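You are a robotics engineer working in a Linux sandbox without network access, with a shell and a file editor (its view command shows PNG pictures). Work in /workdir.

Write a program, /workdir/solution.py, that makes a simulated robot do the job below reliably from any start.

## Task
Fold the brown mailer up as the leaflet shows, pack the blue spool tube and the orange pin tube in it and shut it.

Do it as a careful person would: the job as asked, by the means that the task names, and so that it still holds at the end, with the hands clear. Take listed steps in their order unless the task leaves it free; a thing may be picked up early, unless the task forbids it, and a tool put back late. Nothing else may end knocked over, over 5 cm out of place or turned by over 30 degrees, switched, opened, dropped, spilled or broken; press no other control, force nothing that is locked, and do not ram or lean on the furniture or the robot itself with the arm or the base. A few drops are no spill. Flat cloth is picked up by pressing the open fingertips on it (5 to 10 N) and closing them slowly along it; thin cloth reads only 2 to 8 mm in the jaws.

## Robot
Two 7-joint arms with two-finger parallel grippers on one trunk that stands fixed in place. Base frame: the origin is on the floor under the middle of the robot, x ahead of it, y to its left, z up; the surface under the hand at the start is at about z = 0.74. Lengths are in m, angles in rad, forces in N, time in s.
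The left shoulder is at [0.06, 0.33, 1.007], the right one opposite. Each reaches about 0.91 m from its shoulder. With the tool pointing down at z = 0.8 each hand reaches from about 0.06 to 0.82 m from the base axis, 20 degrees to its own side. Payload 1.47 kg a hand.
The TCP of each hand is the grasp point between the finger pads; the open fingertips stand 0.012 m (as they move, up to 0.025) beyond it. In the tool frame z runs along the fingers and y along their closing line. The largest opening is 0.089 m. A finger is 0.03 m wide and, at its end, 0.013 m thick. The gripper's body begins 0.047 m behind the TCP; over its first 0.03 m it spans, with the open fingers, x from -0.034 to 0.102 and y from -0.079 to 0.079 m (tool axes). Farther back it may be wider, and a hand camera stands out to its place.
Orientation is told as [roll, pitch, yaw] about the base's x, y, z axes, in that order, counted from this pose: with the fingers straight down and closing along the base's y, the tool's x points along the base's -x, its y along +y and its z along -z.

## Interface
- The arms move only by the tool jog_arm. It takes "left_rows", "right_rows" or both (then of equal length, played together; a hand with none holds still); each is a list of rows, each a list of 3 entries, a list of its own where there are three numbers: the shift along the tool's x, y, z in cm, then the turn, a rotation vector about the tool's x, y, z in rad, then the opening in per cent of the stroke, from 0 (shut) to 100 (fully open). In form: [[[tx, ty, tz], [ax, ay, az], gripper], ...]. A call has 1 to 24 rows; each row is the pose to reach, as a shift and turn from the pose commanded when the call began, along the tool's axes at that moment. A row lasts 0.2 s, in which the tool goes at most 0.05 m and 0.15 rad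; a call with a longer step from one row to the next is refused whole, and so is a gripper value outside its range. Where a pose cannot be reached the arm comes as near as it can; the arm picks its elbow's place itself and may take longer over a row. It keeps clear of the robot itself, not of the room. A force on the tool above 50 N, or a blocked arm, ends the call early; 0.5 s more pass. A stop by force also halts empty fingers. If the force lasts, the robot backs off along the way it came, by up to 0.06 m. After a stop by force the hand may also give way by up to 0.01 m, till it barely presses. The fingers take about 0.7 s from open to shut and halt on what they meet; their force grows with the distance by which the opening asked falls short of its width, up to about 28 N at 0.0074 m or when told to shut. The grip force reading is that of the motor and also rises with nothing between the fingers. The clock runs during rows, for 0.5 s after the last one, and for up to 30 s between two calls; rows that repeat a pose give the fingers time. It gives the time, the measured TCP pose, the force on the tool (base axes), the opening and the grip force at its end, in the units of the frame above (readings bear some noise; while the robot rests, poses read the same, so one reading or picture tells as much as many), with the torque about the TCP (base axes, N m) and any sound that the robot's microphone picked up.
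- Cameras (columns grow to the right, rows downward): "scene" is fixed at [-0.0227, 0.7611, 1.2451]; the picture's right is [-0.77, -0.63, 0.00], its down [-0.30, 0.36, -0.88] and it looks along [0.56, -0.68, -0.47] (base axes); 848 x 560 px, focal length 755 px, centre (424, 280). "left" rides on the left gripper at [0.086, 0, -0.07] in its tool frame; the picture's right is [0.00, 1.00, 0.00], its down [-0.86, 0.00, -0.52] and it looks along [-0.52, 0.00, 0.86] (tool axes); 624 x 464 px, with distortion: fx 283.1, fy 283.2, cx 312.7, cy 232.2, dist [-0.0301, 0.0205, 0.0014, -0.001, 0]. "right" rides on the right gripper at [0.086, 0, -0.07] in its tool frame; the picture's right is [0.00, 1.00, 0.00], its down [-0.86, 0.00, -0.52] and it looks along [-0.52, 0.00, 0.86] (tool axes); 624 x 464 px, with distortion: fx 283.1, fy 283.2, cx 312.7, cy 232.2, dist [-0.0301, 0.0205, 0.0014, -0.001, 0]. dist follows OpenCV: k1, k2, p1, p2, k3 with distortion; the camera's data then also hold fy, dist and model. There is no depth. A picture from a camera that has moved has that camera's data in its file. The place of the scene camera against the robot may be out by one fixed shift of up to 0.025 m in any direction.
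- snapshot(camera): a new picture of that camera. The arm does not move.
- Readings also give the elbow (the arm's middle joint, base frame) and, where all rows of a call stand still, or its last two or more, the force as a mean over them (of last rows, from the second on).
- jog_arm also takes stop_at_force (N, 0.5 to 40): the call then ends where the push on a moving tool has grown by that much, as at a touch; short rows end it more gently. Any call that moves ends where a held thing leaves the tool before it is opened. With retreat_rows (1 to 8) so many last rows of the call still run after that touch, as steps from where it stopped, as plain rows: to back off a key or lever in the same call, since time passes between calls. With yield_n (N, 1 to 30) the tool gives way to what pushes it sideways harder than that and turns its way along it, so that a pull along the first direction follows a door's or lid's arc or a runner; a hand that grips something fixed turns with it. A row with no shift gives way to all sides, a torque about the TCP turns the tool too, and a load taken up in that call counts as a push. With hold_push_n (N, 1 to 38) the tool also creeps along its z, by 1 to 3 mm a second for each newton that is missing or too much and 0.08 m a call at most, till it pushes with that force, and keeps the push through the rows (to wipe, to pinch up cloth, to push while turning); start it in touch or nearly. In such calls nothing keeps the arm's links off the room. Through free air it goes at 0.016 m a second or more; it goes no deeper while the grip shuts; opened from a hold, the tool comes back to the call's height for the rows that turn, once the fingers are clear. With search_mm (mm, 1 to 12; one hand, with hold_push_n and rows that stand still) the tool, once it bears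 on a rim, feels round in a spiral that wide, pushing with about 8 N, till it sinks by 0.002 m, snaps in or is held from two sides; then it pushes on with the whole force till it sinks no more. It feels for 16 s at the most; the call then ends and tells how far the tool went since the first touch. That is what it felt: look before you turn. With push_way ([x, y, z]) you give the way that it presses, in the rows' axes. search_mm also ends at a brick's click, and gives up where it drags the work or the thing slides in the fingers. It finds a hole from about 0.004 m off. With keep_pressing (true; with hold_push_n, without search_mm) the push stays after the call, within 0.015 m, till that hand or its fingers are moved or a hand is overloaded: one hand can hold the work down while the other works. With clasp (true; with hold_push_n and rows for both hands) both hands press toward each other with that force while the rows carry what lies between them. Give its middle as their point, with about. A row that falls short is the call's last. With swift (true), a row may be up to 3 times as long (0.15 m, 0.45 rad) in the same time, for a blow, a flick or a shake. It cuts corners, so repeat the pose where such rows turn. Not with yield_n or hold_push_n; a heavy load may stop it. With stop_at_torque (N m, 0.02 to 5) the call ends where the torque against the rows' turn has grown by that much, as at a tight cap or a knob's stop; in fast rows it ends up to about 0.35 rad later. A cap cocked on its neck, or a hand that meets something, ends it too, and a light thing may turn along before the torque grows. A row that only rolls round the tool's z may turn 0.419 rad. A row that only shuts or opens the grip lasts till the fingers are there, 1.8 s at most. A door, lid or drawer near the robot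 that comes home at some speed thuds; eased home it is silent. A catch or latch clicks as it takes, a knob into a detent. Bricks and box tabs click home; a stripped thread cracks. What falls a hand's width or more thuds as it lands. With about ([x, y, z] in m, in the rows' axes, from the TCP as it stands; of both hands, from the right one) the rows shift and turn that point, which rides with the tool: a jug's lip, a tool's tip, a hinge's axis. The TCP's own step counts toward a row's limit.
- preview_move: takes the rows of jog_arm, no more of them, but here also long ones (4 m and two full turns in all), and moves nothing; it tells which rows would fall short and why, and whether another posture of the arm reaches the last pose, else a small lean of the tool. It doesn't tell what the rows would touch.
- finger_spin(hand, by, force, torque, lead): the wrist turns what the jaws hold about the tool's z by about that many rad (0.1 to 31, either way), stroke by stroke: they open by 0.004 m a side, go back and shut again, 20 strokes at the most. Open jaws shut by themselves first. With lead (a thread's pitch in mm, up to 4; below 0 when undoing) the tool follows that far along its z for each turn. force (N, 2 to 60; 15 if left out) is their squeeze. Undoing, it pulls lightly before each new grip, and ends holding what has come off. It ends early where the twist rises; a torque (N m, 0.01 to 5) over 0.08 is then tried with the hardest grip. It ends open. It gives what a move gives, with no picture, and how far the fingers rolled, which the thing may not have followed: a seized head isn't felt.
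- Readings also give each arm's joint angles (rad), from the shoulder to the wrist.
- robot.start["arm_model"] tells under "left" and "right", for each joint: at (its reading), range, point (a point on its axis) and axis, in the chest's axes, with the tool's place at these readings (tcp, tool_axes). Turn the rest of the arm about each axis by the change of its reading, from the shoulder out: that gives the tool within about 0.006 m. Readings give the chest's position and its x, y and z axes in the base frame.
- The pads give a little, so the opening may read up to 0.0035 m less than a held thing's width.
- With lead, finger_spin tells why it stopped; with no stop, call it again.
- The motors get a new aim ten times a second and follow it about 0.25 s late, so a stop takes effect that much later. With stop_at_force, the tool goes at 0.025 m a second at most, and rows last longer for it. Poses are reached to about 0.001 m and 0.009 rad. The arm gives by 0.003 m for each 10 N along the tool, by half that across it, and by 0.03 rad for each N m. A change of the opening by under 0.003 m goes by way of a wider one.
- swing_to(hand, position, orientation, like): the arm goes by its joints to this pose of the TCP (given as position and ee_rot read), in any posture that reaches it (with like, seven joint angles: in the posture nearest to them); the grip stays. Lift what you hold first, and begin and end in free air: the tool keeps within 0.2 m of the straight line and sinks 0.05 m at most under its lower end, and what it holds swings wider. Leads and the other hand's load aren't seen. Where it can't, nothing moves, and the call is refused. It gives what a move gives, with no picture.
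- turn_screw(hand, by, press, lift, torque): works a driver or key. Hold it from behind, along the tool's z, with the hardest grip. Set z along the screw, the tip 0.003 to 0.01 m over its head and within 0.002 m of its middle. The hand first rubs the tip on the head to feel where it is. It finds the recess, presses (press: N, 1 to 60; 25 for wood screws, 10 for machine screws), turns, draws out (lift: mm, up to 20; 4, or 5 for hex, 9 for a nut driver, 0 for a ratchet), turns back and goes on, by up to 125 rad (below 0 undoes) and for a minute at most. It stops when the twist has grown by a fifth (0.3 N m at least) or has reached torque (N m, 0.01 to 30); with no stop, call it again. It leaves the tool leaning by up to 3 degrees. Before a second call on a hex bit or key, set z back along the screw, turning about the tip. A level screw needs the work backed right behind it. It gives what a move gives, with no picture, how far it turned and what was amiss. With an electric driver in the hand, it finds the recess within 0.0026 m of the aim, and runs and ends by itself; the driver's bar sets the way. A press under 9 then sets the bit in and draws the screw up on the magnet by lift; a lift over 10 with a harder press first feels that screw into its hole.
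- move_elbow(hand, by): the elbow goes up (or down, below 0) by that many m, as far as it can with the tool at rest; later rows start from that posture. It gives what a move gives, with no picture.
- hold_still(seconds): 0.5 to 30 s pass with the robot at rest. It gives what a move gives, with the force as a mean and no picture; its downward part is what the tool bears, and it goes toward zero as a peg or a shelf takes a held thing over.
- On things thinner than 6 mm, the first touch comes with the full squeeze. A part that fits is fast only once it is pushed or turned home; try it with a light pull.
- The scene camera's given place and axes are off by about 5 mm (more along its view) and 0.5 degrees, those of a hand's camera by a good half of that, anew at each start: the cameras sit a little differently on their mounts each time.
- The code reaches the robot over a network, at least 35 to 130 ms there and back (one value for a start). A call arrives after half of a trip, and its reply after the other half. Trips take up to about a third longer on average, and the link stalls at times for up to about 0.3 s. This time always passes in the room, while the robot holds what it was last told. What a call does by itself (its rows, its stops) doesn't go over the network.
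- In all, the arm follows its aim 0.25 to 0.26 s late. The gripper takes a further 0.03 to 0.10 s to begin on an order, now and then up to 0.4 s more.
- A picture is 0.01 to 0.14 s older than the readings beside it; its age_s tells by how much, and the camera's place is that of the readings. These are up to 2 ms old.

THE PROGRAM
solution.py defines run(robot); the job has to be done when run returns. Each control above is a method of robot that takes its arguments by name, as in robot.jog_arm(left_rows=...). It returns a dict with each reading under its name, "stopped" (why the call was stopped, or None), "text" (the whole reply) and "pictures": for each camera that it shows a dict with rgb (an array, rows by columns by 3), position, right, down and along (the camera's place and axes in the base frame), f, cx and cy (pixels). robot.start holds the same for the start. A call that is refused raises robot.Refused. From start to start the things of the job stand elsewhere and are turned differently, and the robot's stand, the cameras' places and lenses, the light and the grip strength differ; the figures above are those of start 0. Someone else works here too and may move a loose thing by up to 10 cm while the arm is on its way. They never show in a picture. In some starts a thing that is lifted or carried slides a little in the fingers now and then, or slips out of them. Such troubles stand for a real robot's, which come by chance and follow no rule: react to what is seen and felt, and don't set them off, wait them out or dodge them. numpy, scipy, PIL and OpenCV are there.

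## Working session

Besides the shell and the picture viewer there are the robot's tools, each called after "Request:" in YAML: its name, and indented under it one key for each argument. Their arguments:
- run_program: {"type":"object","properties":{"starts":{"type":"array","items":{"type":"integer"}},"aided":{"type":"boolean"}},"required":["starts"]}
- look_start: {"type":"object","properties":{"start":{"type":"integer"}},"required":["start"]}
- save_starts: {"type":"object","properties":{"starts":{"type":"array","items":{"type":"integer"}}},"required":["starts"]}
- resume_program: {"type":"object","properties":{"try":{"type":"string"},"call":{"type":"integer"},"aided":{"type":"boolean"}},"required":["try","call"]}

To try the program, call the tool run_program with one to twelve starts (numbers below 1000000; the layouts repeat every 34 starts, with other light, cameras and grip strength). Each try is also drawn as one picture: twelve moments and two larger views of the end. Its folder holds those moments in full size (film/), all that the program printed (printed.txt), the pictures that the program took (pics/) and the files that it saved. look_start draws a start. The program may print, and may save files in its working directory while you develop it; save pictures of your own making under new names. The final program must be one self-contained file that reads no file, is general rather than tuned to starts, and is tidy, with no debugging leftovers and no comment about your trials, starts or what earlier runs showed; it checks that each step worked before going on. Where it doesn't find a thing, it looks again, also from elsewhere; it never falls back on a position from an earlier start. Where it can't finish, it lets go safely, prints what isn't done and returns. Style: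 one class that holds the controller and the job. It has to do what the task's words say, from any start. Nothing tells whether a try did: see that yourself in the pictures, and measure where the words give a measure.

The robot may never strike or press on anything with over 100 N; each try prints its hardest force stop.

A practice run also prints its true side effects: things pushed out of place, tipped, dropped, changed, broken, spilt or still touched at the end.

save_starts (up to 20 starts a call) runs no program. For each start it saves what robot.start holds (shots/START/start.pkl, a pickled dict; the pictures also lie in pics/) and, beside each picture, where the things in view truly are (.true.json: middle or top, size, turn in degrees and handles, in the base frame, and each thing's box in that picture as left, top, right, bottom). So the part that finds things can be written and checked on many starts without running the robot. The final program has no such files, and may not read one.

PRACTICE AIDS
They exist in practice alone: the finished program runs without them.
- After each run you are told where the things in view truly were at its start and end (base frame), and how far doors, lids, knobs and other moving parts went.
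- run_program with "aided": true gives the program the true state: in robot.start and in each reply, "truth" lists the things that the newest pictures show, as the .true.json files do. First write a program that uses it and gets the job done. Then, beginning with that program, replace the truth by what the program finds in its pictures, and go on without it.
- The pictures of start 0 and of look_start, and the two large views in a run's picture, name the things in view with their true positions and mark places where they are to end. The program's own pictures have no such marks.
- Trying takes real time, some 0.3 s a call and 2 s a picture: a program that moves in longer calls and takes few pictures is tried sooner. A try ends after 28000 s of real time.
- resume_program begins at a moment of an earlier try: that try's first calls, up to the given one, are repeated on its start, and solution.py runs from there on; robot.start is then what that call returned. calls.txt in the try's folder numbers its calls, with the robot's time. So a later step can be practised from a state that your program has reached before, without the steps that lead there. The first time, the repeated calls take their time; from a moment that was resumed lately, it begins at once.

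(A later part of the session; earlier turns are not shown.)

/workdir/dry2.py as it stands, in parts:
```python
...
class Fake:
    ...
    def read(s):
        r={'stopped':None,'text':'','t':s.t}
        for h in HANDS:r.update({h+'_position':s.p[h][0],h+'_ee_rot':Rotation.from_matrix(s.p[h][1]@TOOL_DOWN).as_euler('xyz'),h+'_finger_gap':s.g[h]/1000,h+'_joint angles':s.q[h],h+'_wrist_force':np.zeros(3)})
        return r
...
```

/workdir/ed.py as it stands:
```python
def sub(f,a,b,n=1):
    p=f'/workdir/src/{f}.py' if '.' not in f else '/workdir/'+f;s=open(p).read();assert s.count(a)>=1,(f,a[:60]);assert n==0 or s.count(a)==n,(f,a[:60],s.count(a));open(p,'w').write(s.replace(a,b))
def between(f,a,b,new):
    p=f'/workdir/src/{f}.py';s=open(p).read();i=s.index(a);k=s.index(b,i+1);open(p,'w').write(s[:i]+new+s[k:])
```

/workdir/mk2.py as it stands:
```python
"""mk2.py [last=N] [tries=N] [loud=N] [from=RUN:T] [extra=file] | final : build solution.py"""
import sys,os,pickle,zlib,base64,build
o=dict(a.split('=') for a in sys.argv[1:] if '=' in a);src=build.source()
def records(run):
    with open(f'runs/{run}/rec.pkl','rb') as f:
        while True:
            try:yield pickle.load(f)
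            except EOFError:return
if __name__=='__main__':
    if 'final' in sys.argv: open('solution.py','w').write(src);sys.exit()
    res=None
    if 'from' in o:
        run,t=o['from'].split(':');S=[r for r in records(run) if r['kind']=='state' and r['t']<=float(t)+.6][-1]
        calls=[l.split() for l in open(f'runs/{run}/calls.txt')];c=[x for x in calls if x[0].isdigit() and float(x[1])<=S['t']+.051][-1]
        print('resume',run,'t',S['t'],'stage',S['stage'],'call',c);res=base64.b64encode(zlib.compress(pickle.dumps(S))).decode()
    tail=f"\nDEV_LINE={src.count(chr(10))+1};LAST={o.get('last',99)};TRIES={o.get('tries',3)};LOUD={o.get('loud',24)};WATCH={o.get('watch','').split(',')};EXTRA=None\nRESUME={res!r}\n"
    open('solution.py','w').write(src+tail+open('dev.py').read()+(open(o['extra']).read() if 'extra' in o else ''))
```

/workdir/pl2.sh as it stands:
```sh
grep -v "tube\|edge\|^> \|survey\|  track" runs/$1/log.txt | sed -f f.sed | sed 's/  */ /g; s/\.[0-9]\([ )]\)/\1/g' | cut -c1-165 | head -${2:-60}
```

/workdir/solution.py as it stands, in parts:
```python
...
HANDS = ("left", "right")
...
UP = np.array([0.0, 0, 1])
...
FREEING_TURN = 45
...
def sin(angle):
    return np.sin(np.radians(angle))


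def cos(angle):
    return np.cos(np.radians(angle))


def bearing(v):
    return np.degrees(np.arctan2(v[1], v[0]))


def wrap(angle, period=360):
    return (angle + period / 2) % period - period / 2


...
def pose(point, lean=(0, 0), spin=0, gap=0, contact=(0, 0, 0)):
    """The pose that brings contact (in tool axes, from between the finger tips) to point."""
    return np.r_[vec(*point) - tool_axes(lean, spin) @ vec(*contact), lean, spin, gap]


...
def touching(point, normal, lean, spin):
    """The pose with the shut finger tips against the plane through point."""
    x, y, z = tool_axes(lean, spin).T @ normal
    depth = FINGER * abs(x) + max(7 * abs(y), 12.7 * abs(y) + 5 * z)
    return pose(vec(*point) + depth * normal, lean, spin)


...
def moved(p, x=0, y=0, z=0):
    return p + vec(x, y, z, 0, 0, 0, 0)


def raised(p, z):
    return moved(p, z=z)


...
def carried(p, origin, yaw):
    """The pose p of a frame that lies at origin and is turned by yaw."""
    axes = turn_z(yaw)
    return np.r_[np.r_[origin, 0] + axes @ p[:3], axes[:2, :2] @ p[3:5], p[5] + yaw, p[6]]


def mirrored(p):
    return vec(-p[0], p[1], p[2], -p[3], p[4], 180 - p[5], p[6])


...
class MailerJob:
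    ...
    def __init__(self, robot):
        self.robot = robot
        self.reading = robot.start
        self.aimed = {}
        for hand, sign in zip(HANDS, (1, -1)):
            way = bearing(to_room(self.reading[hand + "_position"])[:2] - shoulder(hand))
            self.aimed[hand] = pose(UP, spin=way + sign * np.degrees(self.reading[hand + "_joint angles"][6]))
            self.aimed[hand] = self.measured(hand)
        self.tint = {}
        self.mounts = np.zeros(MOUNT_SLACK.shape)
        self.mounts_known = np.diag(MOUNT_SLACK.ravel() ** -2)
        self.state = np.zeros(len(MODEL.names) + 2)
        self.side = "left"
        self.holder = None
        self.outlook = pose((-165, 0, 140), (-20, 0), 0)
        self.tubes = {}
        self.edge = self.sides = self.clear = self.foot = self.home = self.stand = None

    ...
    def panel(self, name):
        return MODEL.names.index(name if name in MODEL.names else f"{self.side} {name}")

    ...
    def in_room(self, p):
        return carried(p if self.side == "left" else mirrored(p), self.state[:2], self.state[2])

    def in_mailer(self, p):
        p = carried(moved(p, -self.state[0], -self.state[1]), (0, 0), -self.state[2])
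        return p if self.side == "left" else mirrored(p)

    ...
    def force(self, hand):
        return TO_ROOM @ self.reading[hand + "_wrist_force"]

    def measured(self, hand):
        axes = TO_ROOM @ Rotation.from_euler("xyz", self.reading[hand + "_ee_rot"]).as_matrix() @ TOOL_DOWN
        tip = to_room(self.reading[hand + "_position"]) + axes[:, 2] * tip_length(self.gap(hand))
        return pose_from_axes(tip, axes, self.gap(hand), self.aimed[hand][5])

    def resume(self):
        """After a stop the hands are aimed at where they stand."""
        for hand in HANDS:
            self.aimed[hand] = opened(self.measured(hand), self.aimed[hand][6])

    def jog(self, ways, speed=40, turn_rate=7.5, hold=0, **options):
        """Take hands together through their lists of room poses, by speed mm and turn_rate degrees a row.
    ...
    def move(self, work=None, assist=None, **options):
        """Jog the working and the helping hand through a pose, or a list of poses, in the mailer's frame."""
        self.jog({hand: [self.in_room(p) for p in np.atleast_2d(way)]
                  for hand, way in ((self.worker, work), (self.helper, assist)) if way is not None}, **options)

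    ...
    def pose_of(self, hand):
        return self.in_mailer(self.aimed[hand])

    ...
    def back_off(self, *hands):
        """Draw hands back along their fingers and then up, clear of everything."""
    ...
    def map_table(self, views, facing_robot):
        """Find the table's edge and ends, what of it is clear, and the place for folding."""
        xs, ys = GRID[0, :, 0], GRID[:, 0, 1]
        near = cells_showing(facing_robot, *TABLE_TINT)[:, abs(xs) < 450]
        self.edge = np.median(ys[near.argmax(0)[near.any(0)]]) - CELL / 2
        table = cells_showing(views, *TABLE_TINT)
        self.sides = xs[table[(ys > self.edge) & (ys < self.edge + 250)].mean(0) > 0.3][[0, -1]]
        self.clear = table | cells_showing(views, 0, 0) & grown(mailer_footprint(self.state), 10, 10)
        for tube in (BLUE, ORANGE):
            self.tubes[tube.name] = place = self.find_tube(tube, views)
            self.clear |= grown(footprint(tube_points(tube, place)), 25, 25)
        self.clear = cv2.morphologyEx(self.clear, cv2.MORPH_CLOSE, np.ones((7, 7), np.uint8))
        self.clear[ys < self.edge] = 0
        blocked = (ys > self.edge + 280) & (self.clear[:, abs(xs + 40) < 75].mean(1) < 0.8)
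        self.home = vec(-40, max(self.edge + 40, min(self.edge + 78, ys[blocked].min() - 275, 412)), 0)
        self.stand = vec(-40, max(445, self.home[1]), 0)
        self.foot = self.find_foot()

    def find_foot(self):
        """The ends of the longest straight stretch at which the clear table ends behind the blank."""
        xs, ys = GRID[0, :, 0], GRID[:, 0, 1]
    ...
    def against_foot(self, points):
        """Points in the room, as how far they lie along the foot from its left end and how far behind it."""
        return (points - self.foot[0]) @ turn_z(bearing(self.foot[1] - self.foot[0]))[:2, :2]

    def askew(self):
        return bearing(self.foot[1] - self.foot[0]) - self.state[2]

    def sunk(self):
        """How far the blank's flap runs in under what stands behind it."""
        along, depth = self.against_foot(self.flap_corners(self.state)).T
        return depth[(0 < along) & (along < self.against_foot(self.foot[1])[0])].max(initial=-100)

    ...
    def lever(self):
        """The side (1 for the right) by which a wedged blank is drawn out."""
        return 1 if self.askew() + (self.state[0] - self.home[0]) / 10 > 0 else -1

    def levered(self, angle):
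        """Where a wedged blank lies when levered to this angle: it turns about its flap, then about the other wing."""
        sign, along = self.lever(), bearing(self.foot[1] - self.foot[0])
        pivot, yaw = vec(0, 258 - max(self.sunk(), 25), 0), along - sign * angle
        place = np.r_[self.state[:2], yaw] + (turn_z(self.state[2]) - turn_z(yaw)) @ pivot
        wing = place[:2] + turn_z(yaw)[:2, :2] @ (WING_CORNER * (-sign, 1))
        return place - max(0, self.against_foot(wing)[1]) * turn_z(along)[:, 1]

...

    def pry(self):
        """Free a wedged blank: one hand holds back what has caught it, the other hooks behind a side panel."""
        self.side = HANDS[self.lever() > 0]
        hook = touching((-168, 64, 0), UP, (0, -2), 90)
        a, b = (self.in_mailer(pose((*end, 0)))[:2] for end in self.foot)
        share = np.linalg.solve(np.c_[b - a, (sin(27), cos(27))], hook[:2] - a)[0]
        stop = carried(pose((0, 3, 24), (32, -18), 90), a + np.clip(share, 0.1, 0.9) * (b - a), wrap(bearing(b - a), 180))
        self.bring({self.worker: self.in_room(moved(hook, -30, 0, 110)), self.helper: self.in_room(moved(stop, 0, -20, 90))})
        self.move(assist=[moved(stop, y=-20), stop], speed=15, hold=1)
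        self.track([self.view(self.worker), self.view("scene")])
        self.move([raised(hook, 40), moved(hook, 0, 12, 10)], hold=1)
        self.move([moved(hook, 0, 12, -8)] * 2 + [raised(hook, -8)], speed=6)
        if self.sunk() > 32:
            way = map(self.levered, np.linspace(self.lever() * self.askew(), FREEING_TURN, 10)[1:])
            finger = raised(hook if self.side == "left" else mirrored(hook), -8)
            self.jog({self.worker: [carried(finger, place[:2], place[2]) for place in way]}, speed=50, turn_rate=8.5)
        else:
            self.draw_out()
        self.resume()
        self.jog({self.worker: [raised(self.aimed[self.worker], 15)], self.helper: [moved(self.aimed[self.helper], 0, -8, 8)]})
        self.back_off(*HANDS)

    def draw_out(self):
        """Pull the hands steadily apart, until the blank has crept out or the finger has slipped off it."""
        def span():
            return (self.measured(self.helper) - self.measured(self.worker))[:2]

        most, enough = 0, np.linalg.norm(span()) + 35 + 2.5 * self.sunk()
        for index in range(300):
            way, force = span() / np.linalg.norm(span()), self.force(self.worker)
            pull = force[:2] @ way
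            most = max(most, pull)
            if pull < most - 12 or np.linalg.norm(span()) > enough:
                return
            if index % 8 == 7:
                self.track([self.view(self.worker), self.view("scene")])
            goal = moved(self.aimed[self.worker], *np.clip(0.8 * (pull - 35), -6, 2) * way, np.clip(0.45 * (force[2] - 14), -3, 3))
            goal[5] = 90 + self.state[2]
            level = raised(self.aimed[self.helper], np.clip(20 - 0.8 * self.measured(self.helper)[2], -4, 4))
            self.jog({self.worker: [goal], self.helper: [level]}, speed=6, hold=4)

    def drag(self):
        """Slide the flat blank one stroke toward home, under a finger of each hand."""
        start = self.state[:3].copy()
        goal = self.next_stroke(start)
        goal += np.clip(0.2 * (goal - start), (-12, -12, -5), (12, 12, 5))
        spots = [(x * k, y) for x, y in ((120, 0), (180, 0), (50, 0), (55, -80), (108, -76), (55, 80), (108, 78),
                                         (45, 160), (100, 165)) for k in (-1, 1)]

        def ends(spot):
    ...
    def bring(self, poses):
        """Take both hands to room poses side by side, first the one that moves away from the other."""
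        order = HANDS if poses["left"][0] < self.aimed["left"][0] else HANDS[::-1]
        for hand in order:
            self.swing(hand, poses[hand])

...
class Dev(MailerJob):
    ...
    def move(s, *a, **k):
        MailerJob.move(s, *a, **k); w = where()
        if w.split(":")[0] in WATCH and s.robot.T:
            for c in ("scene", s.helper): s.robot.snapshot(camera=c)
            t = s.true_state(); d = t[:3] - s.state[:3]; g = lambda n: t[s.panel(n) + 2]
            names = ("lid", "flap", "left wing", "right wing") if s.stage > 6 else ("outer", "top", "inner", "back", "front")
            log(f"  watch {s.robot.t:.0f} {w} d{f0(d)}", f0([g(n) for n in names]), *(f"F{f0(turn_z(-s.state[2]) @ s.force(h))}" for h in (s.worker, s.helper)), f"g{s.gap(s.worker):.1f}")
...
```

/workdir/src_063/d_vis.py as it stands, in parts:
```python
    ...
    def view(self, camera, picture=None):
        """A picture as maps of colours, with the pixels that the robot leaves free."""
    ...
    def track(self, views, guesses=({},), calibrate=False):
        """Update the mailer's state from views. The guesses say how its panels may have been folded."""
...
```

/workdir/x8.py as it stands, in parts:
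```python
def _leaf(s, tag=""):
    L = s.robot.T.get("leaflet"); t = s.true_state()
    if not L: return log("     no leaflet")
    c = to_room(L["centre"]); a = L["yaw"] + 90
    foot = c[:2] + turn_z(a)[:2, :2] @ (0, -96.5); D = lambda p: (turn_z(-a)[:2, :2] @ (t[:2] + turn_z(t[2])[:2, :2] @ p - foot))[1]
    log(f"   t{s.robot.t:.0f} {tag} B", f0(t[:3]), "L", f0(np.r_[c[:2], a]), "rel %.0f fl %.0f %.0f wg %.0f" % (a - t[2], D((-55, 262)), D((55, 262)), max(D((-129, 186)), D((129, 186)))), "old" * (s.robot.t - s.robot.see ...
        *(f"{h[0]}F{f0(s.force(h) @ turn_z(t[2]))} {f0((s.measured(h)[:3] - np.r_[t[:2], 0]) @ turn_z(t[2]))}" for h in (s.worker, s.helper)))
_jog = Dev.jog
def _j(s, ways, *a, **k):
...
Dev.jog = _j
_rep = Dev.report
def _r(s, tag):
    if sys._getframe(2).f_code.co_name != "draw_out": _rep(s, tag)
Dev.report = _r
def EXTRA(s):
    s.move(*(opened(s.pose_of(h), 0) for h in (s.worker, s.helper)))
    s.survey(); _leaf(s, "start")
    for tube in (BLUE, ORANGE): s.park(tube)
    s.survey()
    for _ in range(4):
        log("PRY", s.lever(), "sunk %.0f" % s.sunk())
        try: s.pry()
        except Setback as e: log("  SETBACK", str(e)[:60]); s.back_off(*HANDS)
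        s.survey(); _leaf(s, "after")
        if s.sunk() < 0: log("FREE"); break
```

```bash
cd /workdir
cat > /tmp/e.py <<'EOF'
from ed import *
between('e_lay','    def pry(self):','    def drag(self):','''    def pry(self):
        """Free a wedged blank: one hand holds back what has caught it, the other hooks behind a side panel."""
        self.side = HANDS[self.lever() > 0]
        hook = touching((-165, 64, 0), UP, (0, -2), 90)
        a, b = (self.in_mailer(pose((*end, 0)))[:2] for end in self.foot)
        share = np.linalg.solve(np.c_[b - a, (sin(18), cos(18))], hook[:2] - a)[0]
        short = np.clip(8 - self.against_foot(self.first_foot.mean(0))[1], 0, 35)
        stop = carried(pose((0, -short, 24), (36, -15), 15), a + np.clip(share, 0.1, 0.9) * (b - a), wrap(bearing(b - a), 180))
        self.bring({self.worker: self.in_room(moved(hook, -30, 0, 110)), self.helper: self.in_room(moved(stop, 0, -20, 90))})
        self.move(assist=[moved(stop, y=-20), stop], speed=15, hold=1)
        self.track([self.view(self.worker), self.view("scene")])
        self.move([raised(hook, 40), moved(hook, 0, 12, 10)], hold=1)
        self.move([moved(hook, 0, 12, -8)] * 2 + [raised(hook, -8)], speed=6)
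        if self.sunk() > 34:
            way = [self.levered(angle) for angle in np.linspace(self.lever() * self.askew(), FREEING_TURN, 10)]
            finger = raised(hook if self.side == "left" else mirrored(hook), -8)
            self.jog({self.worker: [carried(finger, place[:2], place[2]) for place in way[1:]]}, speed=50, turn_rate=8.5)
            self.state[:3] = way[-2]
        self.draw_out(hook)
        self.resume()
        self.jog({self.worker: [raised(self.aimed[self.worker], 15)], self.helper: [moved(self.aimed[self.helper], 0, -8, 8)]})
        self.back_off(*HANDS)

    def draw_out(self, hook):
        """Pull steadily on a hooked blank, until it comes along freely or the finger loses its edge."""
        slack = 0
        for _ in range(150):
            self.track([self.view(self.worker), self.view("scene")])
            x, y = self.in_mailer(self.measured(self.worker))[:2]
            held, push = self.force(self.helper), self.force(self.worker)[2]
            pull = np.linalg.norm(held[:2])
            step = np.interp(pull, (4, 10, 28, 34), (12, 4, 4, -3))
            slack = slack + step if pull < 4 else 0
            if slack > 65 or x < -208 or y < 52:
                return
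            goal = moved(self.pose_of(self.worker), 0, -step, np.clip(0.45 * (push - 14), -3, 3))
            self.move(np.r_[goal[:3], hook[3:]], raised(self.pose_of(self.helper), 0.45 * (held[2] - 0.55 * pull)),
                      speed=2, hold=4)

''')
sub('e_lay','        self.foot = self.find_foot()\n','        self.foot = self.find_foot()\n        if self.first_foot is None:\n            self.first_foot = self.foot\n')
sub('c2_ctl','self.foot = self.home','self.foot = self.first_foot = self.home')
EOF
PYTHONPATH=. python3 /tmp/e.py
python3 - <<'EOF'
s=open('/workdir/x8.py').read()
a=s.index('_jog = Dev.jog');b=s.index('def EXTRA')
s=s[:a]+'''_rep = Dev.report
def _r(s, tag):
    f = sys._getframe(2)
    if f.f_code.co_name != "draw_out": return _rep(s, tag)
    s.n = getattr(s, "n", 0) + 1; p = np.linalg.norm(s.force(s.helper)[:2])
    if s.n % 12 == 0 or (p < 22 and s.n % 2 == 0) or abs(p - getattr(s, "pp", 0)) > 9 or "pull" not in f.f_locals: _leaf(s)
    s.pp = p
Dev.report = _r
'''+s[b:]
open('/workdir/x8.py','w').write(s)
EOF
python3 mk2.py last=1 extra=x8.py loud=46 && python3 -c "import ast;ast.parse(open('solution.py').read())"; grep -n "def track" -A32 src/d_vis.py
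```

```text
94:    def track(self, views, guesses=({},), calibrate=False):
95-        """Update the mailer's state from views. The guesses say how its panels may have been folded."""
96-        last = self.state.copy()
97-        bent = abs(last[3:]) > 6
98-        bent[self.panel("lid") - 1] |= self.fold("back") > 60
99-        last[3:] *= bent
100-        slack = np.r_[10, 10, 4, np.where(bent, 5, 1.5)]
101-        slack[[self.panel(name) + 2 for name in guesses[0]]] = 20
102-
103-        def variants(state):
104-            states = np.tile(state, (len(guesses), 1))
105-            for variant, guess in zip(states, guesses):
106-                variant[[self.panel(name) + 2 for name in guess]] = list(guess.values())
107-            return states
108-
109-        for lost in (False, True):
110-            fits = [self.fit(views, self.search(views, state, (130, 130, 40), (26, 26, 13)) if lost else state, slack)
111-                    for state in variants(last)]
112-            rough = max(fits, key=lambda fit: fit.score).state
113-            fits = [self.fit(views, state, slack, reaches=(4, 3, 2, 2)) for state in variants(rough)] + fits
114-            top = max(fit.score for fit in fits)
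115-            best = next(fit for fit in fits if fit.score > top - 2)
116-            if best.share > 0.6:
117-                self.state = (self.fit(views, best.state, slack, True) if calibrate else best).state
118-                return
119-        raise Setback("the mailer is not to be seen")
120-
121-    def look(self, *hands, guesses=({},), calibrate=False):
122-        """Find the mailer with these hands' cameras, each from its own side, and from higher up if that fails."""
123-        for height in (0, 70):
124-            for hand in hands:
125-                p = raised(self.outlook, height)
126-                self.swing(hand, carried(p if hand == "left" else mirrored(p), self.state[:2], self.state[2]))
```

Request:
run_program:
  starts: [0,14,22,34]
  aided: true

```text
start 0: the program ran to its end; ended at 300 s after 171 calls; force stops 2, the hardest at 50 N; side effects: none; picture: runs/065_start0/film.png
truly, at the start (base frame, m): brown mailer middle [0.44, 0.126, 0.742], turned -102.0 degrees; blue spool tube middle [0.382, 0.394, 0.753], turned 134.0 degrees; brown mailer inside top [0.444, 0.125, 0.743], turned -102.0 degrees; orange pin tube middle [0.481, -0.125, 0.753], turned 177.0 degrees; brown mailer left inner wall middle [0.478, 0.305, 0.742], turned to 0.1 degrees (shut 90.0, open 0.0); brown mailer left wall top middle [0.471, 0.273, 0.742], turned to -0.2 degrees (shut 90.0, open 0.0); brown mailer right inner wall middle [0.403, -0.053, 0.742], turned to 0.1 degrees (shut 90.0, open 0.0); brown mailer left outer wall middle [0.464, 0.241, 0.742], turned to -0.4 degrees (shut 90.0, open 0.0); brown mailer right wall top middle [0.409, -0.022, 0.742], turned to 0.1 degrees (shut 90.0, open 0.0); brown mailer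 right back ear middle [0.496, 0.004, 0.742], turned to 0.8 degrees (shut 90.0, open 0.0); brown mailer right outer wall middle [0.416, 0.01, 0.741], turned to 0.4 degrees (shut 90.0, open 0.0); brown mailer left front ear middle [0.384, 0.247, 0.742], turned to -0.0 degrees (shut 90.0, open 0.0); brown mailer left back ear middle [0.54, 0.215, 0.742], turned to -0.0 degrees (shut 90.0, open 0.0); brown mailer right lid wing middle [0.577, -0.004, 0.742], turned to 0.5 degrees (shut 90.0, open 0.0); brown mailer right front ear middle [0.34, 0.037, 0.742], turned to 0.6 degrees (shut 90.0, open 0.0); brown mailer back wall middle [0.52, 0.109, 0.742], turned to -0.0 degrees (shut 90.0, open 0.0)
truly, at the end (base frame, m): brown mailer middle [0.479, -0.127, 0.743], turned -52.0 degrees; blue spool tube middle [0.496, 0.426, 0.753], turned 180.0 degrees; brown mailer inside top [0.482, -0.124, 0.744], turned -52.0 degrees; orange pin tube middle [0.482, -0.345, 0.753], turned 180.0 degrees; brown mailer right front ear middle [0.484, -0.26, 0.744], turned to 0.0 degrees (shut 90.0, open 0.0); brown mailer left back ear middle [0.475, 0.007, 0.742], turned to 1.2 degrees (shut 90.0, open 0.0); brown mailer left lid wing middle [0.544, 0.05, 0.742], turned to 1.1 degrees (shut 90.0, open 0.0); brown mailer right outer wall middle [0.553, -0.219, 0.744], turned to -0.5 degrees (shut 90.0, open 0.0); brown mailer right wall top middle [0.573, -0.245, 0.744], turned to -0.2 degrees (shut 90.0, open 0.0); brown mailer left outer wall middle [0.406, -0.034, 0.741], turned to 0.8 degrees (shut 90.0, open 0.0); brown mailer left wall top middle [0.385, -0.009, 0.741], turned to 0.1 degrees (shut 90.0, open 0.0); brown mailer right inner wall middle [0.593, -0.27, 0.744], turned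 to -0.2 degrees (shut 90.0, open 0.0); brown mailer front wall middle [0.416, -0.177, 0.743], turned to 0.1 degrees (shut 90.0, open 0.0); brown mailer left inner wall middle [0.366, 0.016, 0.742], turned to 0.1 degrees (shut 90.0, open 0.0); brown mailer back wall middle [0.543, -0.076, 0.743], turned to -0.1 degrees (shut 90.0, open 0.0); brown mailer lid middle [0.605, -0.027, 0.743], turned to 0.0 degrees (shut 90.0, open 0.0)
truly, parts that move: brown mailer left inner wall turns from 90 (shut) to 0 (open) degrees: 0.1 at the start, 0 to 0.5 on the way, 0.1 at the end; brown mailer left wall top turns from 90 (shut) to 0 (open) degrees: -0.2 at the start, -0.3 to 0.6 on the way, 0.1 at the end; brown mailer right inner wall turns from 90 (shut) to 0 (open) degrees: 0.1 at the start, -0.3 to 0.2 on the way, -0.2 at the end; brown mailer left outer wall turns from 90 (shut) to 0 (open) degrees: -0.4 at the start, -0.6 to 1 on the way, 0.8 at the end; brown mailer right wall top turns from 90 (shut) to 0 (open) degrees: 0.1 at the start, -0.3 to 0.1 on the way, -0.2 at the end; brown mailer right back ear turns from 90 (shut) to 0 (open) degrees: 0.8 at the start, 0.1 to 0.8 on the way, 0.1 at the end; brown mailer right outer wall turns from 90 (shut) to 0 (open) degrees: 0.4 at the start, -0.8 to 0.5 on the way, -0.5 at the end; brown mailer left front ear turns from 90 (shut) to 0 (open) degrees: -0 at the start, -0 to 1 on the way, 0.9 at the end

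start 14: the program ran to its end; ended at 403 s after 312 calls; force stops 1, the hardest at 50 N; side effects: none; picture: runs/065_start14/film.png
truly, at the start (base frame, m): brown mailer middle [0.492, -0.027, 0.742], turned -88.0 degrees; blue spool tube middle [0.482, 0.264, 0.753], turned 66.0 degrees; brown mailer inside top [0.496, -0.027, 0.744], turned -88.0 degrees; orange pin tube middle [0.416, -0.441, 0.753], turned 117.0 degrees; brown mailer left inner wall middle [0.485, 0.155, 0.742], turned to 0.1 degrees (shut 90.0, open 0.0); brown mailer left wall top middle [0.487, 0.123, 0.742], turned to 0.1 degrees (shut 90.0, open 0.0); brown mailer left front ear middle [0.409, 0.077, 0.742], turned to 1.2 degrees (shut 90.0, open 0.0); brown mailer left outer wall middle [0.488, 0.09, 0.742], turned to 0.8 degrees (shut 90.0, open 0.0); brown mailer left back ear middle [0.568, 0.083, 0.742], turned to 0.6 degrees (shut 90.0, open 0.0); brown mailer front wall middle [0.412, -0.031, 0.742], turned to -0.0 degrees (shut 90.0, open 0.0); brown mailer left lid wing middle [0.649, 0.077, 0.742], turned to 0.6 degrees (shut 90.0, open 0.0); brown mailer back wall middle [0.574, -0.024, 0.742], turned to -0.0 degrees (shut 90.0, open 0.0); brown mailer right front ear middle [0.417, -0.138, 0.743], turned to -0.0 degrees (shut 90.0, open 0.0); brown mailer right inner wall middle [0.5, -0.21, 0.744], turned to -0.0 degrees (shut 90.0, open 0.0); brown mailer right wall top middle [0.498, -0.178, 0.743], turned to -0.1 degrees (shut 90.0, open 0.0); brown mailer right outer wall middle [0.497, -0.145, 0.743], turned to -0.4 degrees (shut 90.0, open 0.0)
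truly, at the end (base frame, m): brown mailer middle [0.53, 0.123, 0.742], turned -134.0 degrees; blue spool tube middle [0.478, 0.425, 0.753], turned 180.0 degrees; brown mailer inside top [0.533, 0.12, 0.743], turned -134.0 degrees; orange pin tube middle [0.416, -0.441, 0.753], turned 117.0 degrees; brown mailer left front ear middle [0.548, 0.256, 0.742], turned to 0.7 degrees (shut 90.0, open 0.0); brown mailer right back ear middle [0.513, -0.009, 0.742], turned to 0.4 degrees (shut 90.0, open 0.0); brown mailer right lid wing middle [0.577, -0.059, 0.742], turned to 0.5 degrees (shut 90.0, open 0.0); brown mailer left outer wall middle [0.613, 0.208, 0.742], turned to 0.2 degrees (shut 90.0, open 0.0); brown mailer right outer wall middle [0.448, 0.038, 0.742], turned to 0.8 degrees (shut 90.0, open 0.0); brown mailer front wall middle [0.472, 0.179, 0.742], turned to 0.2 degrees (shut 90.0, open 0.0); brown mailer right wall top middle [0.426, 0.015, 0.742], turned to 0.1 degrees (shut 90.0, open 0.0); brown mailer left wall top middle [0.635, 0.231, 0.742], turned to 0.1 degrees (shut 90.0, open 0.0); brown mailer back wall middle [0.589, 0.067, 0.742], turned to -0.1 degrees (shut 90.0, open 0.0); brown mailer right inner wall middle [0.403, -0.008, 0.743], turned to 0.1 degrees (shut 90.0, open 0.0); brown mailer lid middle [0.646, 0.011, 0.742], turned to 0.1 degrees (shut 90.0, open 0.0); brown mailer left inner wall middle [0.658, 0.254, 0.742], turned to 0.1 degrees (shut 90.0, open 0.0)
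truly, parts that move: brown mailer left inner wall turns from 90 (shut) to 0 (open) degrees: 0.1 at the start, 0.1 to 0.1 on the way, 0.1 at the end; brown mailer left wall top turns from 90 (shut) to 0 (open) degrees: 0.1 at the start, 0.1 to 0.1 on the way, 0.1 at the end; brown mailer left front ear turns from 90 (shut) to 0 (open) degrees: 1.2 at the start, 0.7 to 1.2 on the way, 0.7 at the end; brown mailer left outer wall turns from 90 (shut) to 0 (open) degrees: 0.8 at the start, -0 to 0.8 on the way, 0.2 at the end; brown mailer left back ear turns from 90 (shut) to 0 (open) degrees: 0.6 at the start, 0.5 to 0.8 on the way, 0.8 at the end; brown mailer front wall turns from 90 (shut) to 0 (open) degrees: -0 at the start, -0 to 0.2 on the way, 0.2 at the end; brown mailer left lid wing turns from 90 (shut) to 0 (open) degrees: 0.6 at the start, 0.6 to 0.7 on the way, 0.6 at the end; brown mailer back wall turns from 90 (shut) to 0 (open) degrees: -0 at the start, -0.1 to 0.3 on the way, -0.1 at the end

start 22: the program ran to its end; ended at 294 s after 175 calls; force stops 1, the hardest at 50 N; side effects: none; picture: runs/065_start22/film.png
truly, at the start (base frame, m): brown mailer middle [0.474, 0.183, 0.742], turned -119.0 degrees; blue spool tube middle [0.413, 0.409, 0.753], turned -59.0 degrees; brown mailer inside top [0.477, 0.181, 0.744], turned -119.0 degrees; orange pin tube middle [0.483, -0.335, 0.753], turned -20.0 degrees; brown mailer right back ear middle [0.491, 0.051, 0.742], turned to 0.9 degrees (shut 90.0, open 0.0); brown mailer right lid wing middle [0.566, 0.019, 0.742], turned to 0.6 degrees (shut 90.0, open 0.0); brown mailer right inner wall middle [0.385, 0.023, 0.742], turned to 0.1 degrees (shut 90.0, open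 0.0); brown mailer right wall top middle [0.4, 0.051, 0.742], turned to 0.1 degrees (shut 90.0, open 0.0); brown mailer right outer wall middle [0.416, 0.08, 0.742], turned to 0.7 degrees (shut 90.0, open 0.0); brown mailer back wall middle [0.545, 0.144, 0.742], turned to -0.0 degrees (shut 90.0, open 0.0); brown mailer lid middle [0.614, 0.105, 0.743], turned to 0.2 degrees (shut 90.0, open 0.0); brown mailer right front ear middle [0.352, 0.128, 0.742], turned to 0.8 degrees (shut 90.0, open 0.0); brown mailer tuck flap middle [0.68, 0.069, 0.744], turned to 1.7 degrees (shut 90.0, open 0.0); brown mailer front wall middle [0.403, 0.222, 0.742], turned to -0.0 degrees (shut 90.0, open 0.0); leaflet middle [0.782, 0.045, 0.873], turned -101.0 degrees; brown mailer left front ear middle [0.456, 0.316, 0.743], turned to -0.0 degrees (shut 90.0, open 0.0)
truly, at the end (base frame, m): brown mailer middle [0.506, -0.151, 0.743], turned -51.0 degrees; blue spool tube middle [0.473, 0.47, 0.753], turned 0.0 degrees; brown mailer inside top [0.51, -0.148, 0.744], turned -51.0 degrees; orange pin tube middle [0.48, -0.345, 0.753], turned 0.0 degrees; brown mailer right front ear middle [0.512, -0.284, 0.744], turned to -0.1 degrees (shut 90.0, open 0.0); brown mailer left back ear middle [0.501, -0.017, 0.742], turned to 1.1 degrees (shut 90.0, open 0.0); brown mailer left lid wing middle [0.57, 0.027, 0.742], turned to 1.0 degrees (shut 90.0, open 0.0); brown mailer right outer wall middle [0.58, -0.243, 0.744], turned to -0.5 degrees (shut 90.0, open 0.0); brown mailer right wall top middle [0.601, -0.268, 0.744], turned to -0.3 degrees (shut 90.0, open 0.0); brown mailer front wall middle [0.444, -0.201, 0.743], turned to 0.2 degrees (shut 90.0, open 0.0); brown mailer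 left wall top middle [0.412, -0.033, 0.742], turned to 0.2 degrees (shut 90.0, open 0.0); brown mailer right inner wall middle [0.621, -0.293, 0.744], turned to -0.3 degrees (shut 90.0, open 0.0); brown mailer left outer wall middle [0.432, -0.059, 0.742], turned to 0.9 degrees (shut 90.0, open 0.0); brown mailer left inner wall middle [0.392, -0.008, 0.742], turned to 0.1 degrees (shut 90.0, open 0.0); brown mailer back wall middle [0.57, -0.1, 0.743], turned to -0.1 degrees (shut 90.0, open 0.0); brown mailer lid middle [0.631, -0.05, 0.743], turned to 0.0 degrees (shut 90.0, open 0.0)
truly, parts that move: brown mailer right back ear turns from 90 (shut) to 0 (open) degrees: 0.9 at the start, 0.1 to 1.1 on the way, 0.1 at the end; brown mailer right lid wing turns from 90 (shut) to 0 (open) degrees: 0.6 at the start, -3.3 to 0.9 on the way, -2.1 at the end; brown mailer right inner wall turns from 90 (shut) to 0 (open) degrees: 0.1 at the start, -0.3 to 0.2 on the way, -0.3 at the end; brown mailer right wall top turns from 90 (shut) to 0 (open) degrees: 0.1 at the start, -0.3 to 0.2 on the way, -0.3 at the end; brown mailer right outer wall turns from 90 (shut) to 0 (open) degrees: 0.7 at the start, -0.8 to 0.9 on the way, -0.5 at the end; brown mailer back wall turns from 90 (shut) to 0 (open) degrees: -0 at the start, -0.6 to 0.4 on the way, -0.1 at the end; brown mailer lid turns from 90 (shut) to 0 (open) degrees: 0.2 at the start, -0.4 to 0.9 on the way, 0 at the end; brown mailer right front ear turns from 90 (shut) to 0 (open) degrees: 0.8 at the start, -0.1 to 0.9 on the way, -0.1 at the end

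start 34: the program ran to its end; ended at 296 s after 170 calls; force stops 0; side effects: none; picture: runs/065_start34/film.png
truly, at the start (base frame, m): brown mailer middle [0.441, 0.125, 0.742], turned -102.0 degrees; blue spool tube middle [0.382, 0.394, 0.753], turned 134.0 degrees; brown mailer inside top [0.445, 0.124, 0.743], turned -102.0 degrees; orange pin tube middle [0.481, -0.125, 0.753], turned 177.0 degrees; brown mailer right back ear middle [0.498, 0.003, 0.742], turned to 0.7 degrees (shut 90.0, open 0.0); brown mailer right wall top middle [0.411, -0.023, 0.742], turned to 0.1 degrees (shut 90.0, open 0.0); brown mailer right outer wall middle [0.418, 0.009, 0.742], turned to 0.3 degrees (shut 90.0, open 0.0); brown mailer right inner wall middle [0.405, -0.055, 0.742], turned to 0.1 degrees (shut 90.0, open 0.0); brown mailer right lid wing middle [0.579, -0.004, 0.742], turned to 0.5 degrees (shut 90.0, open 0.0); brown mailer right front ear middle [0.342, 0.035, 0.742], turned to 0.7 degrees (shut 90.0, open 0.0); brown mailer back wall middle [0.521, 0.108, 0.742], turned to -0.0 degrees (shut 90.0, open 0.0); brown mailer left inner wall middle [0.478, 0.304, 0.742], turned to 0.1 degrees (shut 90.0, open 0.0); brown mailer lid middle [0.598, 0.092, 0.742], turned to 0.7 degrees (shut 90.0, open 0.0); brown mailer front wall middle [0.362, 0.141, 0.742], turned to 0.1 degrees (shut 90.0, open 0.0); brown mailer left wall top middle [0.471, 0.272, 0.742], turned to -0.2 degrees (shut 90.0, open 0.0); leaflet middle [0.764, 0.031, 0.873], turned -94.0 degrees
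truly, at the end (base frame, m): brown mailer middle [0.512, -0.162, 0.743], turned -43.0 degrees; blue spool tube middle [0.432, 0.426, 0.753], turned -180.0 degrees; brown mailer inside top [0.515, -0.159, 0.744], turned -43.0 degrees; orange pin tube middle [0.477, -0.346, 0.753], turned 179.0 degrees; brown mailer right front ear middle [0.536, -0.294, 0.744], turned to -0.1 degrees (shut 90.0, open 0.0); brown mailer left lid wing middle [0.55, 0.022, 0.742], turned to 1.0 degrees (shut 90.0, open 0.0); brown mailer left back ear middle [0.488, -0.031, 0.742], turned to 1.1 degrees (shut 90.0, open 0.0); brown mailer front wall middle [0.457, -0.221, 0.743], turned to 0.2 degrees (shut 90.0, open 0.0); brown mailer right outer wall middle [0.598, -0.243, 0.744], turned to -0.5 degrees (shut 90.0, open 0.0); brown mailer right wall top middle [0.622, -0.265, 0.744], turned to -0.2 degrees (shut 90.0, open 0.0); brown mailer right inner wall middle [0.646, -0.287, 0.744], turned to -0.2 degrees (shut 90.0, open 0.0); brown mailer lid middle [0.622, -0.045, 0.743], turned to 0.0 degrees (shut 90.0, open 0.0); brown mailer left outer wall middle [0.426, -0.082, 0.742], turned to 0.8 degrees (shut 90.0, open 0.0); brown mailer left wall top middle [0.402, -0.059, 0.742], turned to 0.2 degrees (shut 90.0, open 0.0); brown mailer back wall middle [0.567, -0.103, 0.743], turned to -0.0 degrees (shut 90.0, open 0.0); brown mailer left inner wall middle [0.378, -0.037, 0.742], turned to 0.1 degrees (shut 90.0, open 0.0)
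truly, parts that move: brown mailer right back ear turns from 90 (shut) to 0 (open) degrees: 0.7 at the start, 0.1 to 0.7 on the way, 0.1 at the end; brown mailer right wall top turns from 90 (shut) to 0 (open) degrees: 0.1 at the start, -0.3 to 0.1 on the way, -0.2 at the end; brown mailer right outer wall turns from 90 (shut) to 0 (open) degrees: 0.3 at the start, -0.8 to 0.6 on the way, -0.5 at the end; brown mailer right inner wall turns from 90 (shut) to 0 (open) degrees: 0.1 at the start, -0.3 to 0.2 on the way, -0.2 at the end; brown mailer right lid wing turns from 90 (shut) to 0 (open) degrees: 0.5 at the start, -3.8 to 0.5 on the way, -2.3 at the end; brown mailer right front ear turns from 90 (shut) to 0 (open) degrees: 0.7 at the start, -0.1 to 0.7 on the way, -0.1 at the end; brown mailer back wall turns from 90 (shut) to 0 (open) degrees: -0 at the start, -1.3 to 0.4 on the way, -0 at the end; brown mailer left inner wall turns from 90 (shut) to 0 (open) degrees: 0.1 at the start, -0.4 to 1.9 on the way, 0.1 at the end
```

```bash
cd /workdir; for s in 14 0 22 34; do echo "#### $s"; sh pl2.sh 065_start$s 30; done
```

```text
#### 14
 no leaflet
PRY 1 sunk 22
 t74 B (27 492 2) L (71 827 3) rel 1 fl 27 25 wg -48 rF(0 4 9) (166 71 1) lF(1 1 -0) (109 232 25)
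 t78 B (27 491 2) L (72 825 3) rel 1 fl 28 26 wg -46 rF(0 8 12) (166 63 1) lF(-0 -2 2) (110 233 25)
 t85 B (23 486 0) L (81 818 1) rel 1 fl 28 27 wg -46 rF(-2 19 10) (166 62 1) lF(2 -12 4) (111 235 25)
 t90 B (21 484 -1) L (84 816 0) rel 1 fl 27 26 wg -47 rF(-3 23 12) (166 62 1) lF(1 -17 7) (111 237 25)
 t96 B (20 482 -2) L (88 814 0) rel 2 fl 28 24 wg -45 rF(-5 26 12) (166 62 1) lF(3 -20 10) (111 239 25)
 t107 B (16 478 -4) L (92 810 -1) rel 3 fl 28 22 wg -44 rF(-6 34 14) (166 63 2) lF(5 -25 12) (109 244 25)
 118 draw_out:1046 lF(-2 -6 4) g0 rF(2 4 0) g0 row 5 (right hand): the arm was blocked (hand on something outside)
 SETBACK row 5 (right hand): the arm was blocked (hand on 
 t146 after B (11 472 -6) L (96 806 -1) rel 5 fl 27 17 wg -42 old rF(-1 1 -1) (149 23 220) lF(-0 -0 1) (-149 -8 220)
PRY 1 sunk 23
 t158 B (15 476 -6) L (99 809 -1) rel 5 fl 28 18 wg -41 rF(1 7 12) (165 71 1) lF(-1 -1 -0) (104 244 24)
 t165 B (12 473 -8) L (107 803 -3) rel 5 fl 28 18 wg -41 rF(-1 17 10) (164 64 1) lF(1 -10 4) (104 246 24)
 t171 B (10 472 -8) L (109 801 -3) rel 5 fl 29 19 wg -41 rF(-1 21 14) (165 62 1) lF(1 -12 5) (107 246 24)
 t176 B (7 470 -10) L (112 798 -4) rel 6 fl 28 17 wg -40 rF(-2 25 14) (165 64 2) lF(2 -19 8) (104 249 24)
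 t182 B (5 468 -11) L (115 795 -4) rel 7 fl 29 16 wg -37 rF(-5 31 11) (164 65 1) lF(4 -22 12) (103 252 24)
 t212 B (-8 461 -15) L (121 790 -4) rel 11 fl 27 6 wg -34 rF(-11 38 14) (167 63 2) lF(10 -27 17) (104 265 24)
 227 draw_out:1046 lF(-1 -2 3) g0 rF(-0 4 -0) g0 row 2 (left hand): 50 N 
 SETBACK row 2 (left hand): the force on the tool passed i
 t254 after B (-20 463 -18) L (122 789 -4) rel 14 fl 29 2 wg -27 old rF(-1 -0 -1) (139 63 220) lF(1 1 -0) (-146 -30 220)
PRY 1 sunk 20
 t266 B (-14 475 -17) L (124 805 -4) rel 13 fl 25 1 wg -32 rF(1 6 12) (166 68 1) lF(1 -1 -0) (100 261 24)
 t273 B (-26 472 -20) L (124 797 -6) rel 14 fl 25 -1 wg -31 rF(-2 14 10) (172 64 1) lF(1 -9 10) (99 272 29)
 t280 B (-37 472 -23) L (129 789 -8) rel 15 fl 27 -2 wg -27 rF(-5 19 9) (177 63 1) lF(3 -17 15) (99 278 32)
 t285 B (-45 474 -24) L (130 788 -9) rel 15 fl 26 -2 wg -28 rF(-2 19 19) (184 62 1) lF(4 -8 5) (101 281 37)
 t291 B (-56 479 -27) L (132 787 -11) rel 16 fl 25 -5 wg -27 rF(-1 20 17) (193 62 1) lF(4 -12 6) (98 286 39)
 t296 B (-67 485 -30) L (134 787 -13) rel 17 fl 24 -9 wg -27 rF(-5 18 11) (203 63 1) lF(4 -15 10) (96 291 39)
 t330 after B (-69 505 -31) L (135 788 -14) rel 17 fl 39 7 wg -12 old rF(0 -0 0) (131 76 220) lF(1 0 -0) (-126 -78 220)
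PRY 1 sunk 18
#### 0
 no leaflet
 39 step:1001 lF(1 0 0) g17 rF(0 0 0) g0 stopped (left hand): LEFT
 SETBACK stopped (left hand): LEFT
 SETBACK the grip missed
PRY -1 sunk 45
 t137 B (74 460 37) L (-43 776 1) rel -36 fl -42 23 wg 5 lF(-0 13 12) (-199 61 1) rF(-1 -4 3) (-88 335 27)
 t140 B (88 470 40) L (-45 781 4) rel -36 fl -43 21 wg 3 lF(-0 9 16) (-210 60 0) rF(-2 -1 2) (-87 340 27)
 142 pry:1030 lF(0 -1 2) g0 rF(-0 0 0) g0 row 1 (left hand): 50 N 
 SETBACK row 1 (left hand): the force on the tool passed i
 t172 after B (86 472 38) L (-45 781 4) rel -34 fl -34 27 wg 5 old lF(0 0 -0) (-112 98 221) rF(-1 0 -0) (124 -88 220)
PRY -1 sunk 25
 183 pry:1021 lF(-1 1 0) g0 rF(1 0 0) g0 left hand out of reach, approached as far as the arm can: row 3 (row 3: the arm would meet the other arm; short by 0.025 m a
 SETBACK out of reach
 185 back_off:695 lF(-1 -0 0) g0 rF(0 -0 -0) g0 left hand out of reach, approached as far as the arm can: row 7 (row 7: the arm would meet the other arm; short by 0.
 186 back_off:695 lF(-1 0 0) g0 rF(0 0 0) g0 left hand out of reach, approached as far as the arm can: row 3 (row 3: the arm would meet the other arm; short by 0.011
 187 back_off:695 lF(-0 1 -1) g0 rF(0 0 0) g0 left hand out of reach, approached as far as the arm can: row 3 (row 3: the arm would meet the other arm; short by 0.01
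 t213 after B (75 473 33) L (-45 784 3) rel -30 fl -21 34 wg 5 old lF(-0 -0 0) (-119 86 220) rF(-0 1 0) (132 -77 220)
PRY -1 sunk 31
 223 pry:1021 lF(-0 0 0) g0 rF(0 0 0) g0 left hand out of reach, approached as far as the arm can: row 2 (row 2: the arm would meet the other arm; short by 0.004 m a
 SETBACK out of reach
 224 back_off:695 lF(0 0 1) g0 rF(-0 -0 -0) g0 left hand out of reach, approached as far as the arm can: row 3 (row 3: the arm would meet the other arm; short by 0.0
 226 back_off:695 lF(1 0 -0) g0 rF(-0 0 -1) g0 left hand out of reach, approached as far as the arm can: row 3 (row 3: the arm would meet the other arm; short by 0.0
 227 back_off:695 lF(-0 -0 1) g0 rF(1 -1 0) g0 left hand out of reach, approached as far as the arm can: row 3 (row 3: the arm would meet the other arm; short by 0.0
 t252 after B (65 473 30) L (-46 785 3) rel -27 fl -12 38 wg 3 old lF(-1 1 -0) (-126 81 220) rF(-1 -1 -0) (134 -69 220)
PRY -1 sunk 35
 270 pry:1026 lF(-0 -0 -1) g0 rF(1 -1 2) g0 row 9 (left hand): 50 N 
 SETBACK row 9 (left hand): the force on the tool passed i
 t300 after B (127 479 38) L (-46 785 3) rel -35 fl -35 28 wg 8 old lF(-0 -0 0) (-123 97 220) rF(0 1 1) (113 -88 220)
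== end t=300 real=558
#### 22
 t19 start B (-182 484 -29) L (-45 782 -11) rel 18 fl 44 10 wg -5 old lF(1 0 0) (-75 -46 220) rF(0 1 0) (187 99 220)
PRY -1 sunk 48
 t97 B (57 455 29) L (-57 789 -7) rel -36 fl -41 23 wg 5 lF(-2 9 12) (-200 61 1) rF(-1 -2 4) (-95 340 26)
 t101 B (73 462 32) L (-56 793 -5) rel -37 fl -46 20 wg 4 lF(1 10 16) (-212 64 1) rF(-2 -3 3) (-94 347 27)
 t132 after B (70 467 29) L (-56 793 -5) rel -34 fl -31 31 wg 9 old lF(-0 -0 -0) (-125 84 220) rF(-0 -0 0) (137 -61 220)
PRY -1 sunk 27
 146 pry:1022 lF(-0 1 1) g0 rF(0 0 -0) g0 row 5 (left hand): 50 N 
 SETBACK row 5 (left hand): the force on the tool passed i
 147 back_off:695 lF(0 -0 0) g0 rF(-0 1 1) g0 left hand out of reach, approached as far as the arm can: row 5 (row 5: the arm would meet the other arm; short by 0.00
 148 back_off:695 lF(-1 -0 0) g0 rF(0 0 -1) g0 left hand out of reach, approached as far as the arm can: row 3 (row 3: the arm would meet the other arm; short by 0.0
 150 back_off:695 lF(-0 -1 -0) g0 rF(-0 0 1) g0 left hand out of reach, approached as far as the arm can: row 3 (row 3: the arm would meet the other arm; short by 0.
 t174 after B (59 477 25) L (-56 799 -5) rel -30 fl -15 40 wg 11 old lF(-0 -1 -1) (-134 66 220) rF(0 -0 -0) (137 -61 220)
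PRY -1 sunk 33
 185 pry:1021 lF(1 0 -0) g0 rF(-0 0 -0) g0 left hand out of reach, approached as far as the arm can: row 2 (row 2: the arm would meet the other arm; short by 0.007 m
 SETBACK out of reach
 187 back_off:695 lF(0 -0 0) g0 rF(-0 0 0) g0 left hand out of reach, approached as far as the arm can: row 6 (row 6: the arm would meet the other arm; short by 0.01
 188 back_off:695 lF(0 -0 -1) g0 rF(-1 -0 0) g0 left hand out of reach, approached as far as the arm can: row 3 (row 3: the arm would meet the other arm; short by 0.
 t218 after B (51 485 22) L (-53 811 -6) rel -28 fl -11 40 wg 8 old lF(1 1 1) (-138 54 220) rF(0 0 0) (140 -58 220)
PRY -1 sunk 35
 t234 B (106 473 31) L (-53 788 1) rel -30 fl -22 33 wg 4 lF(-2 18 14) (-170 62 1) rF(-2 -12 5) (-104 315 26)
 t237 B (111 474 33) L (-54 789 1) rel -32 fl -28 30 wg 5 lF(2 16 14) (-169 64 1) rF(-3 -11 6) (-97 321 27)
 t243 B (119 474 34) L (-53 789 1) rel -33 fl -32 28 wg 5 lF(1 14 16) (-175 62 1) rF(-3 -7 5) (-98 329 28)
 t249 B (131 475 37) L (-52 790 1) rel -36 fl -42 23 wg 5 lF(0 15 19) (-183 64 1) rF(-3 -6 6) (-90 340 29)
 t255 B (146 482 40) L (-52 792 2) rel -38 fl -48 20 wg 6 lF(-1 13 19) (-197 63 1) rF(-3 -5 6) (-87 349 29)
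 t262 B (168 496 44) L (-50 797 5) rel -39 fl -53 16 wg 3 lF(2 12 11) (-219 63 1) rF(-3 -4 3) (-89 360 30)
 t293 after B (151 506 39) L (-50 797 5) rel -34 fl -24 37 wg 15 old lF(0 0 0) (-142 113 220) rF(-0 -0 0) (92 -75 220)
== end t=293 real=565
#### 34
 t22 start B (-119 457 -11) L (-31 764 -4) rel 7 fl 51 37 wg -16 old lF(0 0 -1) (-152 -6 221) rF(-0 0 -1) (142 51 220)
PRY -1 sunk 47
 t100 B (69 457 37) L (-43 775 0) rel -37 fl -45 21 wg 5 lF(-2 11 16) (-196 63 1) rF(-2 -2 2) (-82 335 25)
 t103 B (87 471 41) L (-47 782 3) rel -38 fl -48 19 wg 5 lF(1 12 13) (-212 64 1) rF(-2 -5 6) (-82 342 25)
 t136 after B (84 476 38) L (-47 782 3) rel -35 fl -33 30 wg 10 old lF(-1 1 0) (-114 94 220) rF(0 -0 0) (123 -91 220)
PRY -1 sunk 25
 147 pry:1021 lF(-0 -0 -1) g0 rF(-0 0 1) g0 left hand out of reach, approached as far as the arm can: row 2 (row 2: the arm would meet the other arm; short by 0.018 
 SETBACK out of reach
 t177 after B (72 476 34) L (-48 788 3) rel -31 fl -25 32 wg 5 old lF(-1 0 1) (-118 85 220) rF(0 0 0) (130 -83 220)
PRY -1 sunk 31
 190 pry:1021 lF(-0 0 1) g0 rF(0 -0 0) g0 left hand out of reach, approached as far as the arm can: row 3 (row 3: the arm would meet the other arm; short by 0.01 m a
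 SETBACK out of reach
 192 back_off:695 lF(-0 -1 0) g0 rF(-0 0 0) g0 left hand out of reach, approached as far as the arm can: row 4 (row 4: the arm would meet the other arm; short by 0.0
 193 back_off:695 lF(-0 1 -0) g0 rF(0 0 1) g0 left hand out of reach, approached as far as the arm can: row 3 (row 3: the arm would meet the other arm; short by 0.01
 194 back_off:695 lF(-0 0 1) g0 rF(-0 0 1) g0 left hand out of reach, approached as far as the arm can: row 3 (row 3: the arm would meet the other arm; short by 0.00
 t220 after B (61 476 30) L (-48 788 3) rel -27 fl -12 38 wg 4 old lF(-0 0 -0) (-126 78 220) rF(0 0 0) (134 -73 220)
PRY -1 sunk 35
 t238 B (121 475 41) L (-46 770 10) rel -31 fl -27 30 wg 3 lF(-1 19 15) (-172 65 1) rF(-2 -11 5) (-99 319 24)
 t241 B (126 474 42) L (-47 769 9) rel -33 fl -32 28 wg 4 lF(3 15 12) (-171 63 1) rF(-4 -8 5) (-97 325 25)
 t248 B (133 471 43) L (-44 767 8) rel -35 fl -38 25 wg 5 lF(1 15 15) (-174 62 1) rF(-4 -6 4) (-95 335 25)
 t254 B (147 479 46) L (-45 771 9) rel -37 fl -46 20 wg 4 lF(2 13 15) (-186 63 1) rF(-2 -6 5) (-90 344 25)
 t261 B (166 492 50) L (-43 776 11) rel -39 fl -53 16 wg 4 lF(1 14 14) (-204 64 1) rF(-3 -5 2) (-88 356 27)
 267 back_off:695 lF(0 0 0) g0 rF(0 1 0) g0 left hand out of reach, approached as far as the arm can: row 5 (row 5: the arm would meet the other arm; short by 0.013 
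 269 back_off:695 lF(1 1 -0) g0 rF(0 -1 1) g0 left hand out of reach, approached as far as the arm can: row 3 (row 3: the arm would meet the other arm; short by 0.01
 270 back_off:695 lF(0 0 0) g0 rF(0 -0 0) g0 left hand out of reach, approached as far as the arm can: row 3 (row 3: the arm would meet the other arm; short by 0.012
 t295 after B (162 512 47) L (-40 787 12) rel -35 fl -31 32 wg 12 old lF(-0 1 -0) (-132 138 220) rF(0 0 -0) (72 -81 220)
== end t=295 real=579
```

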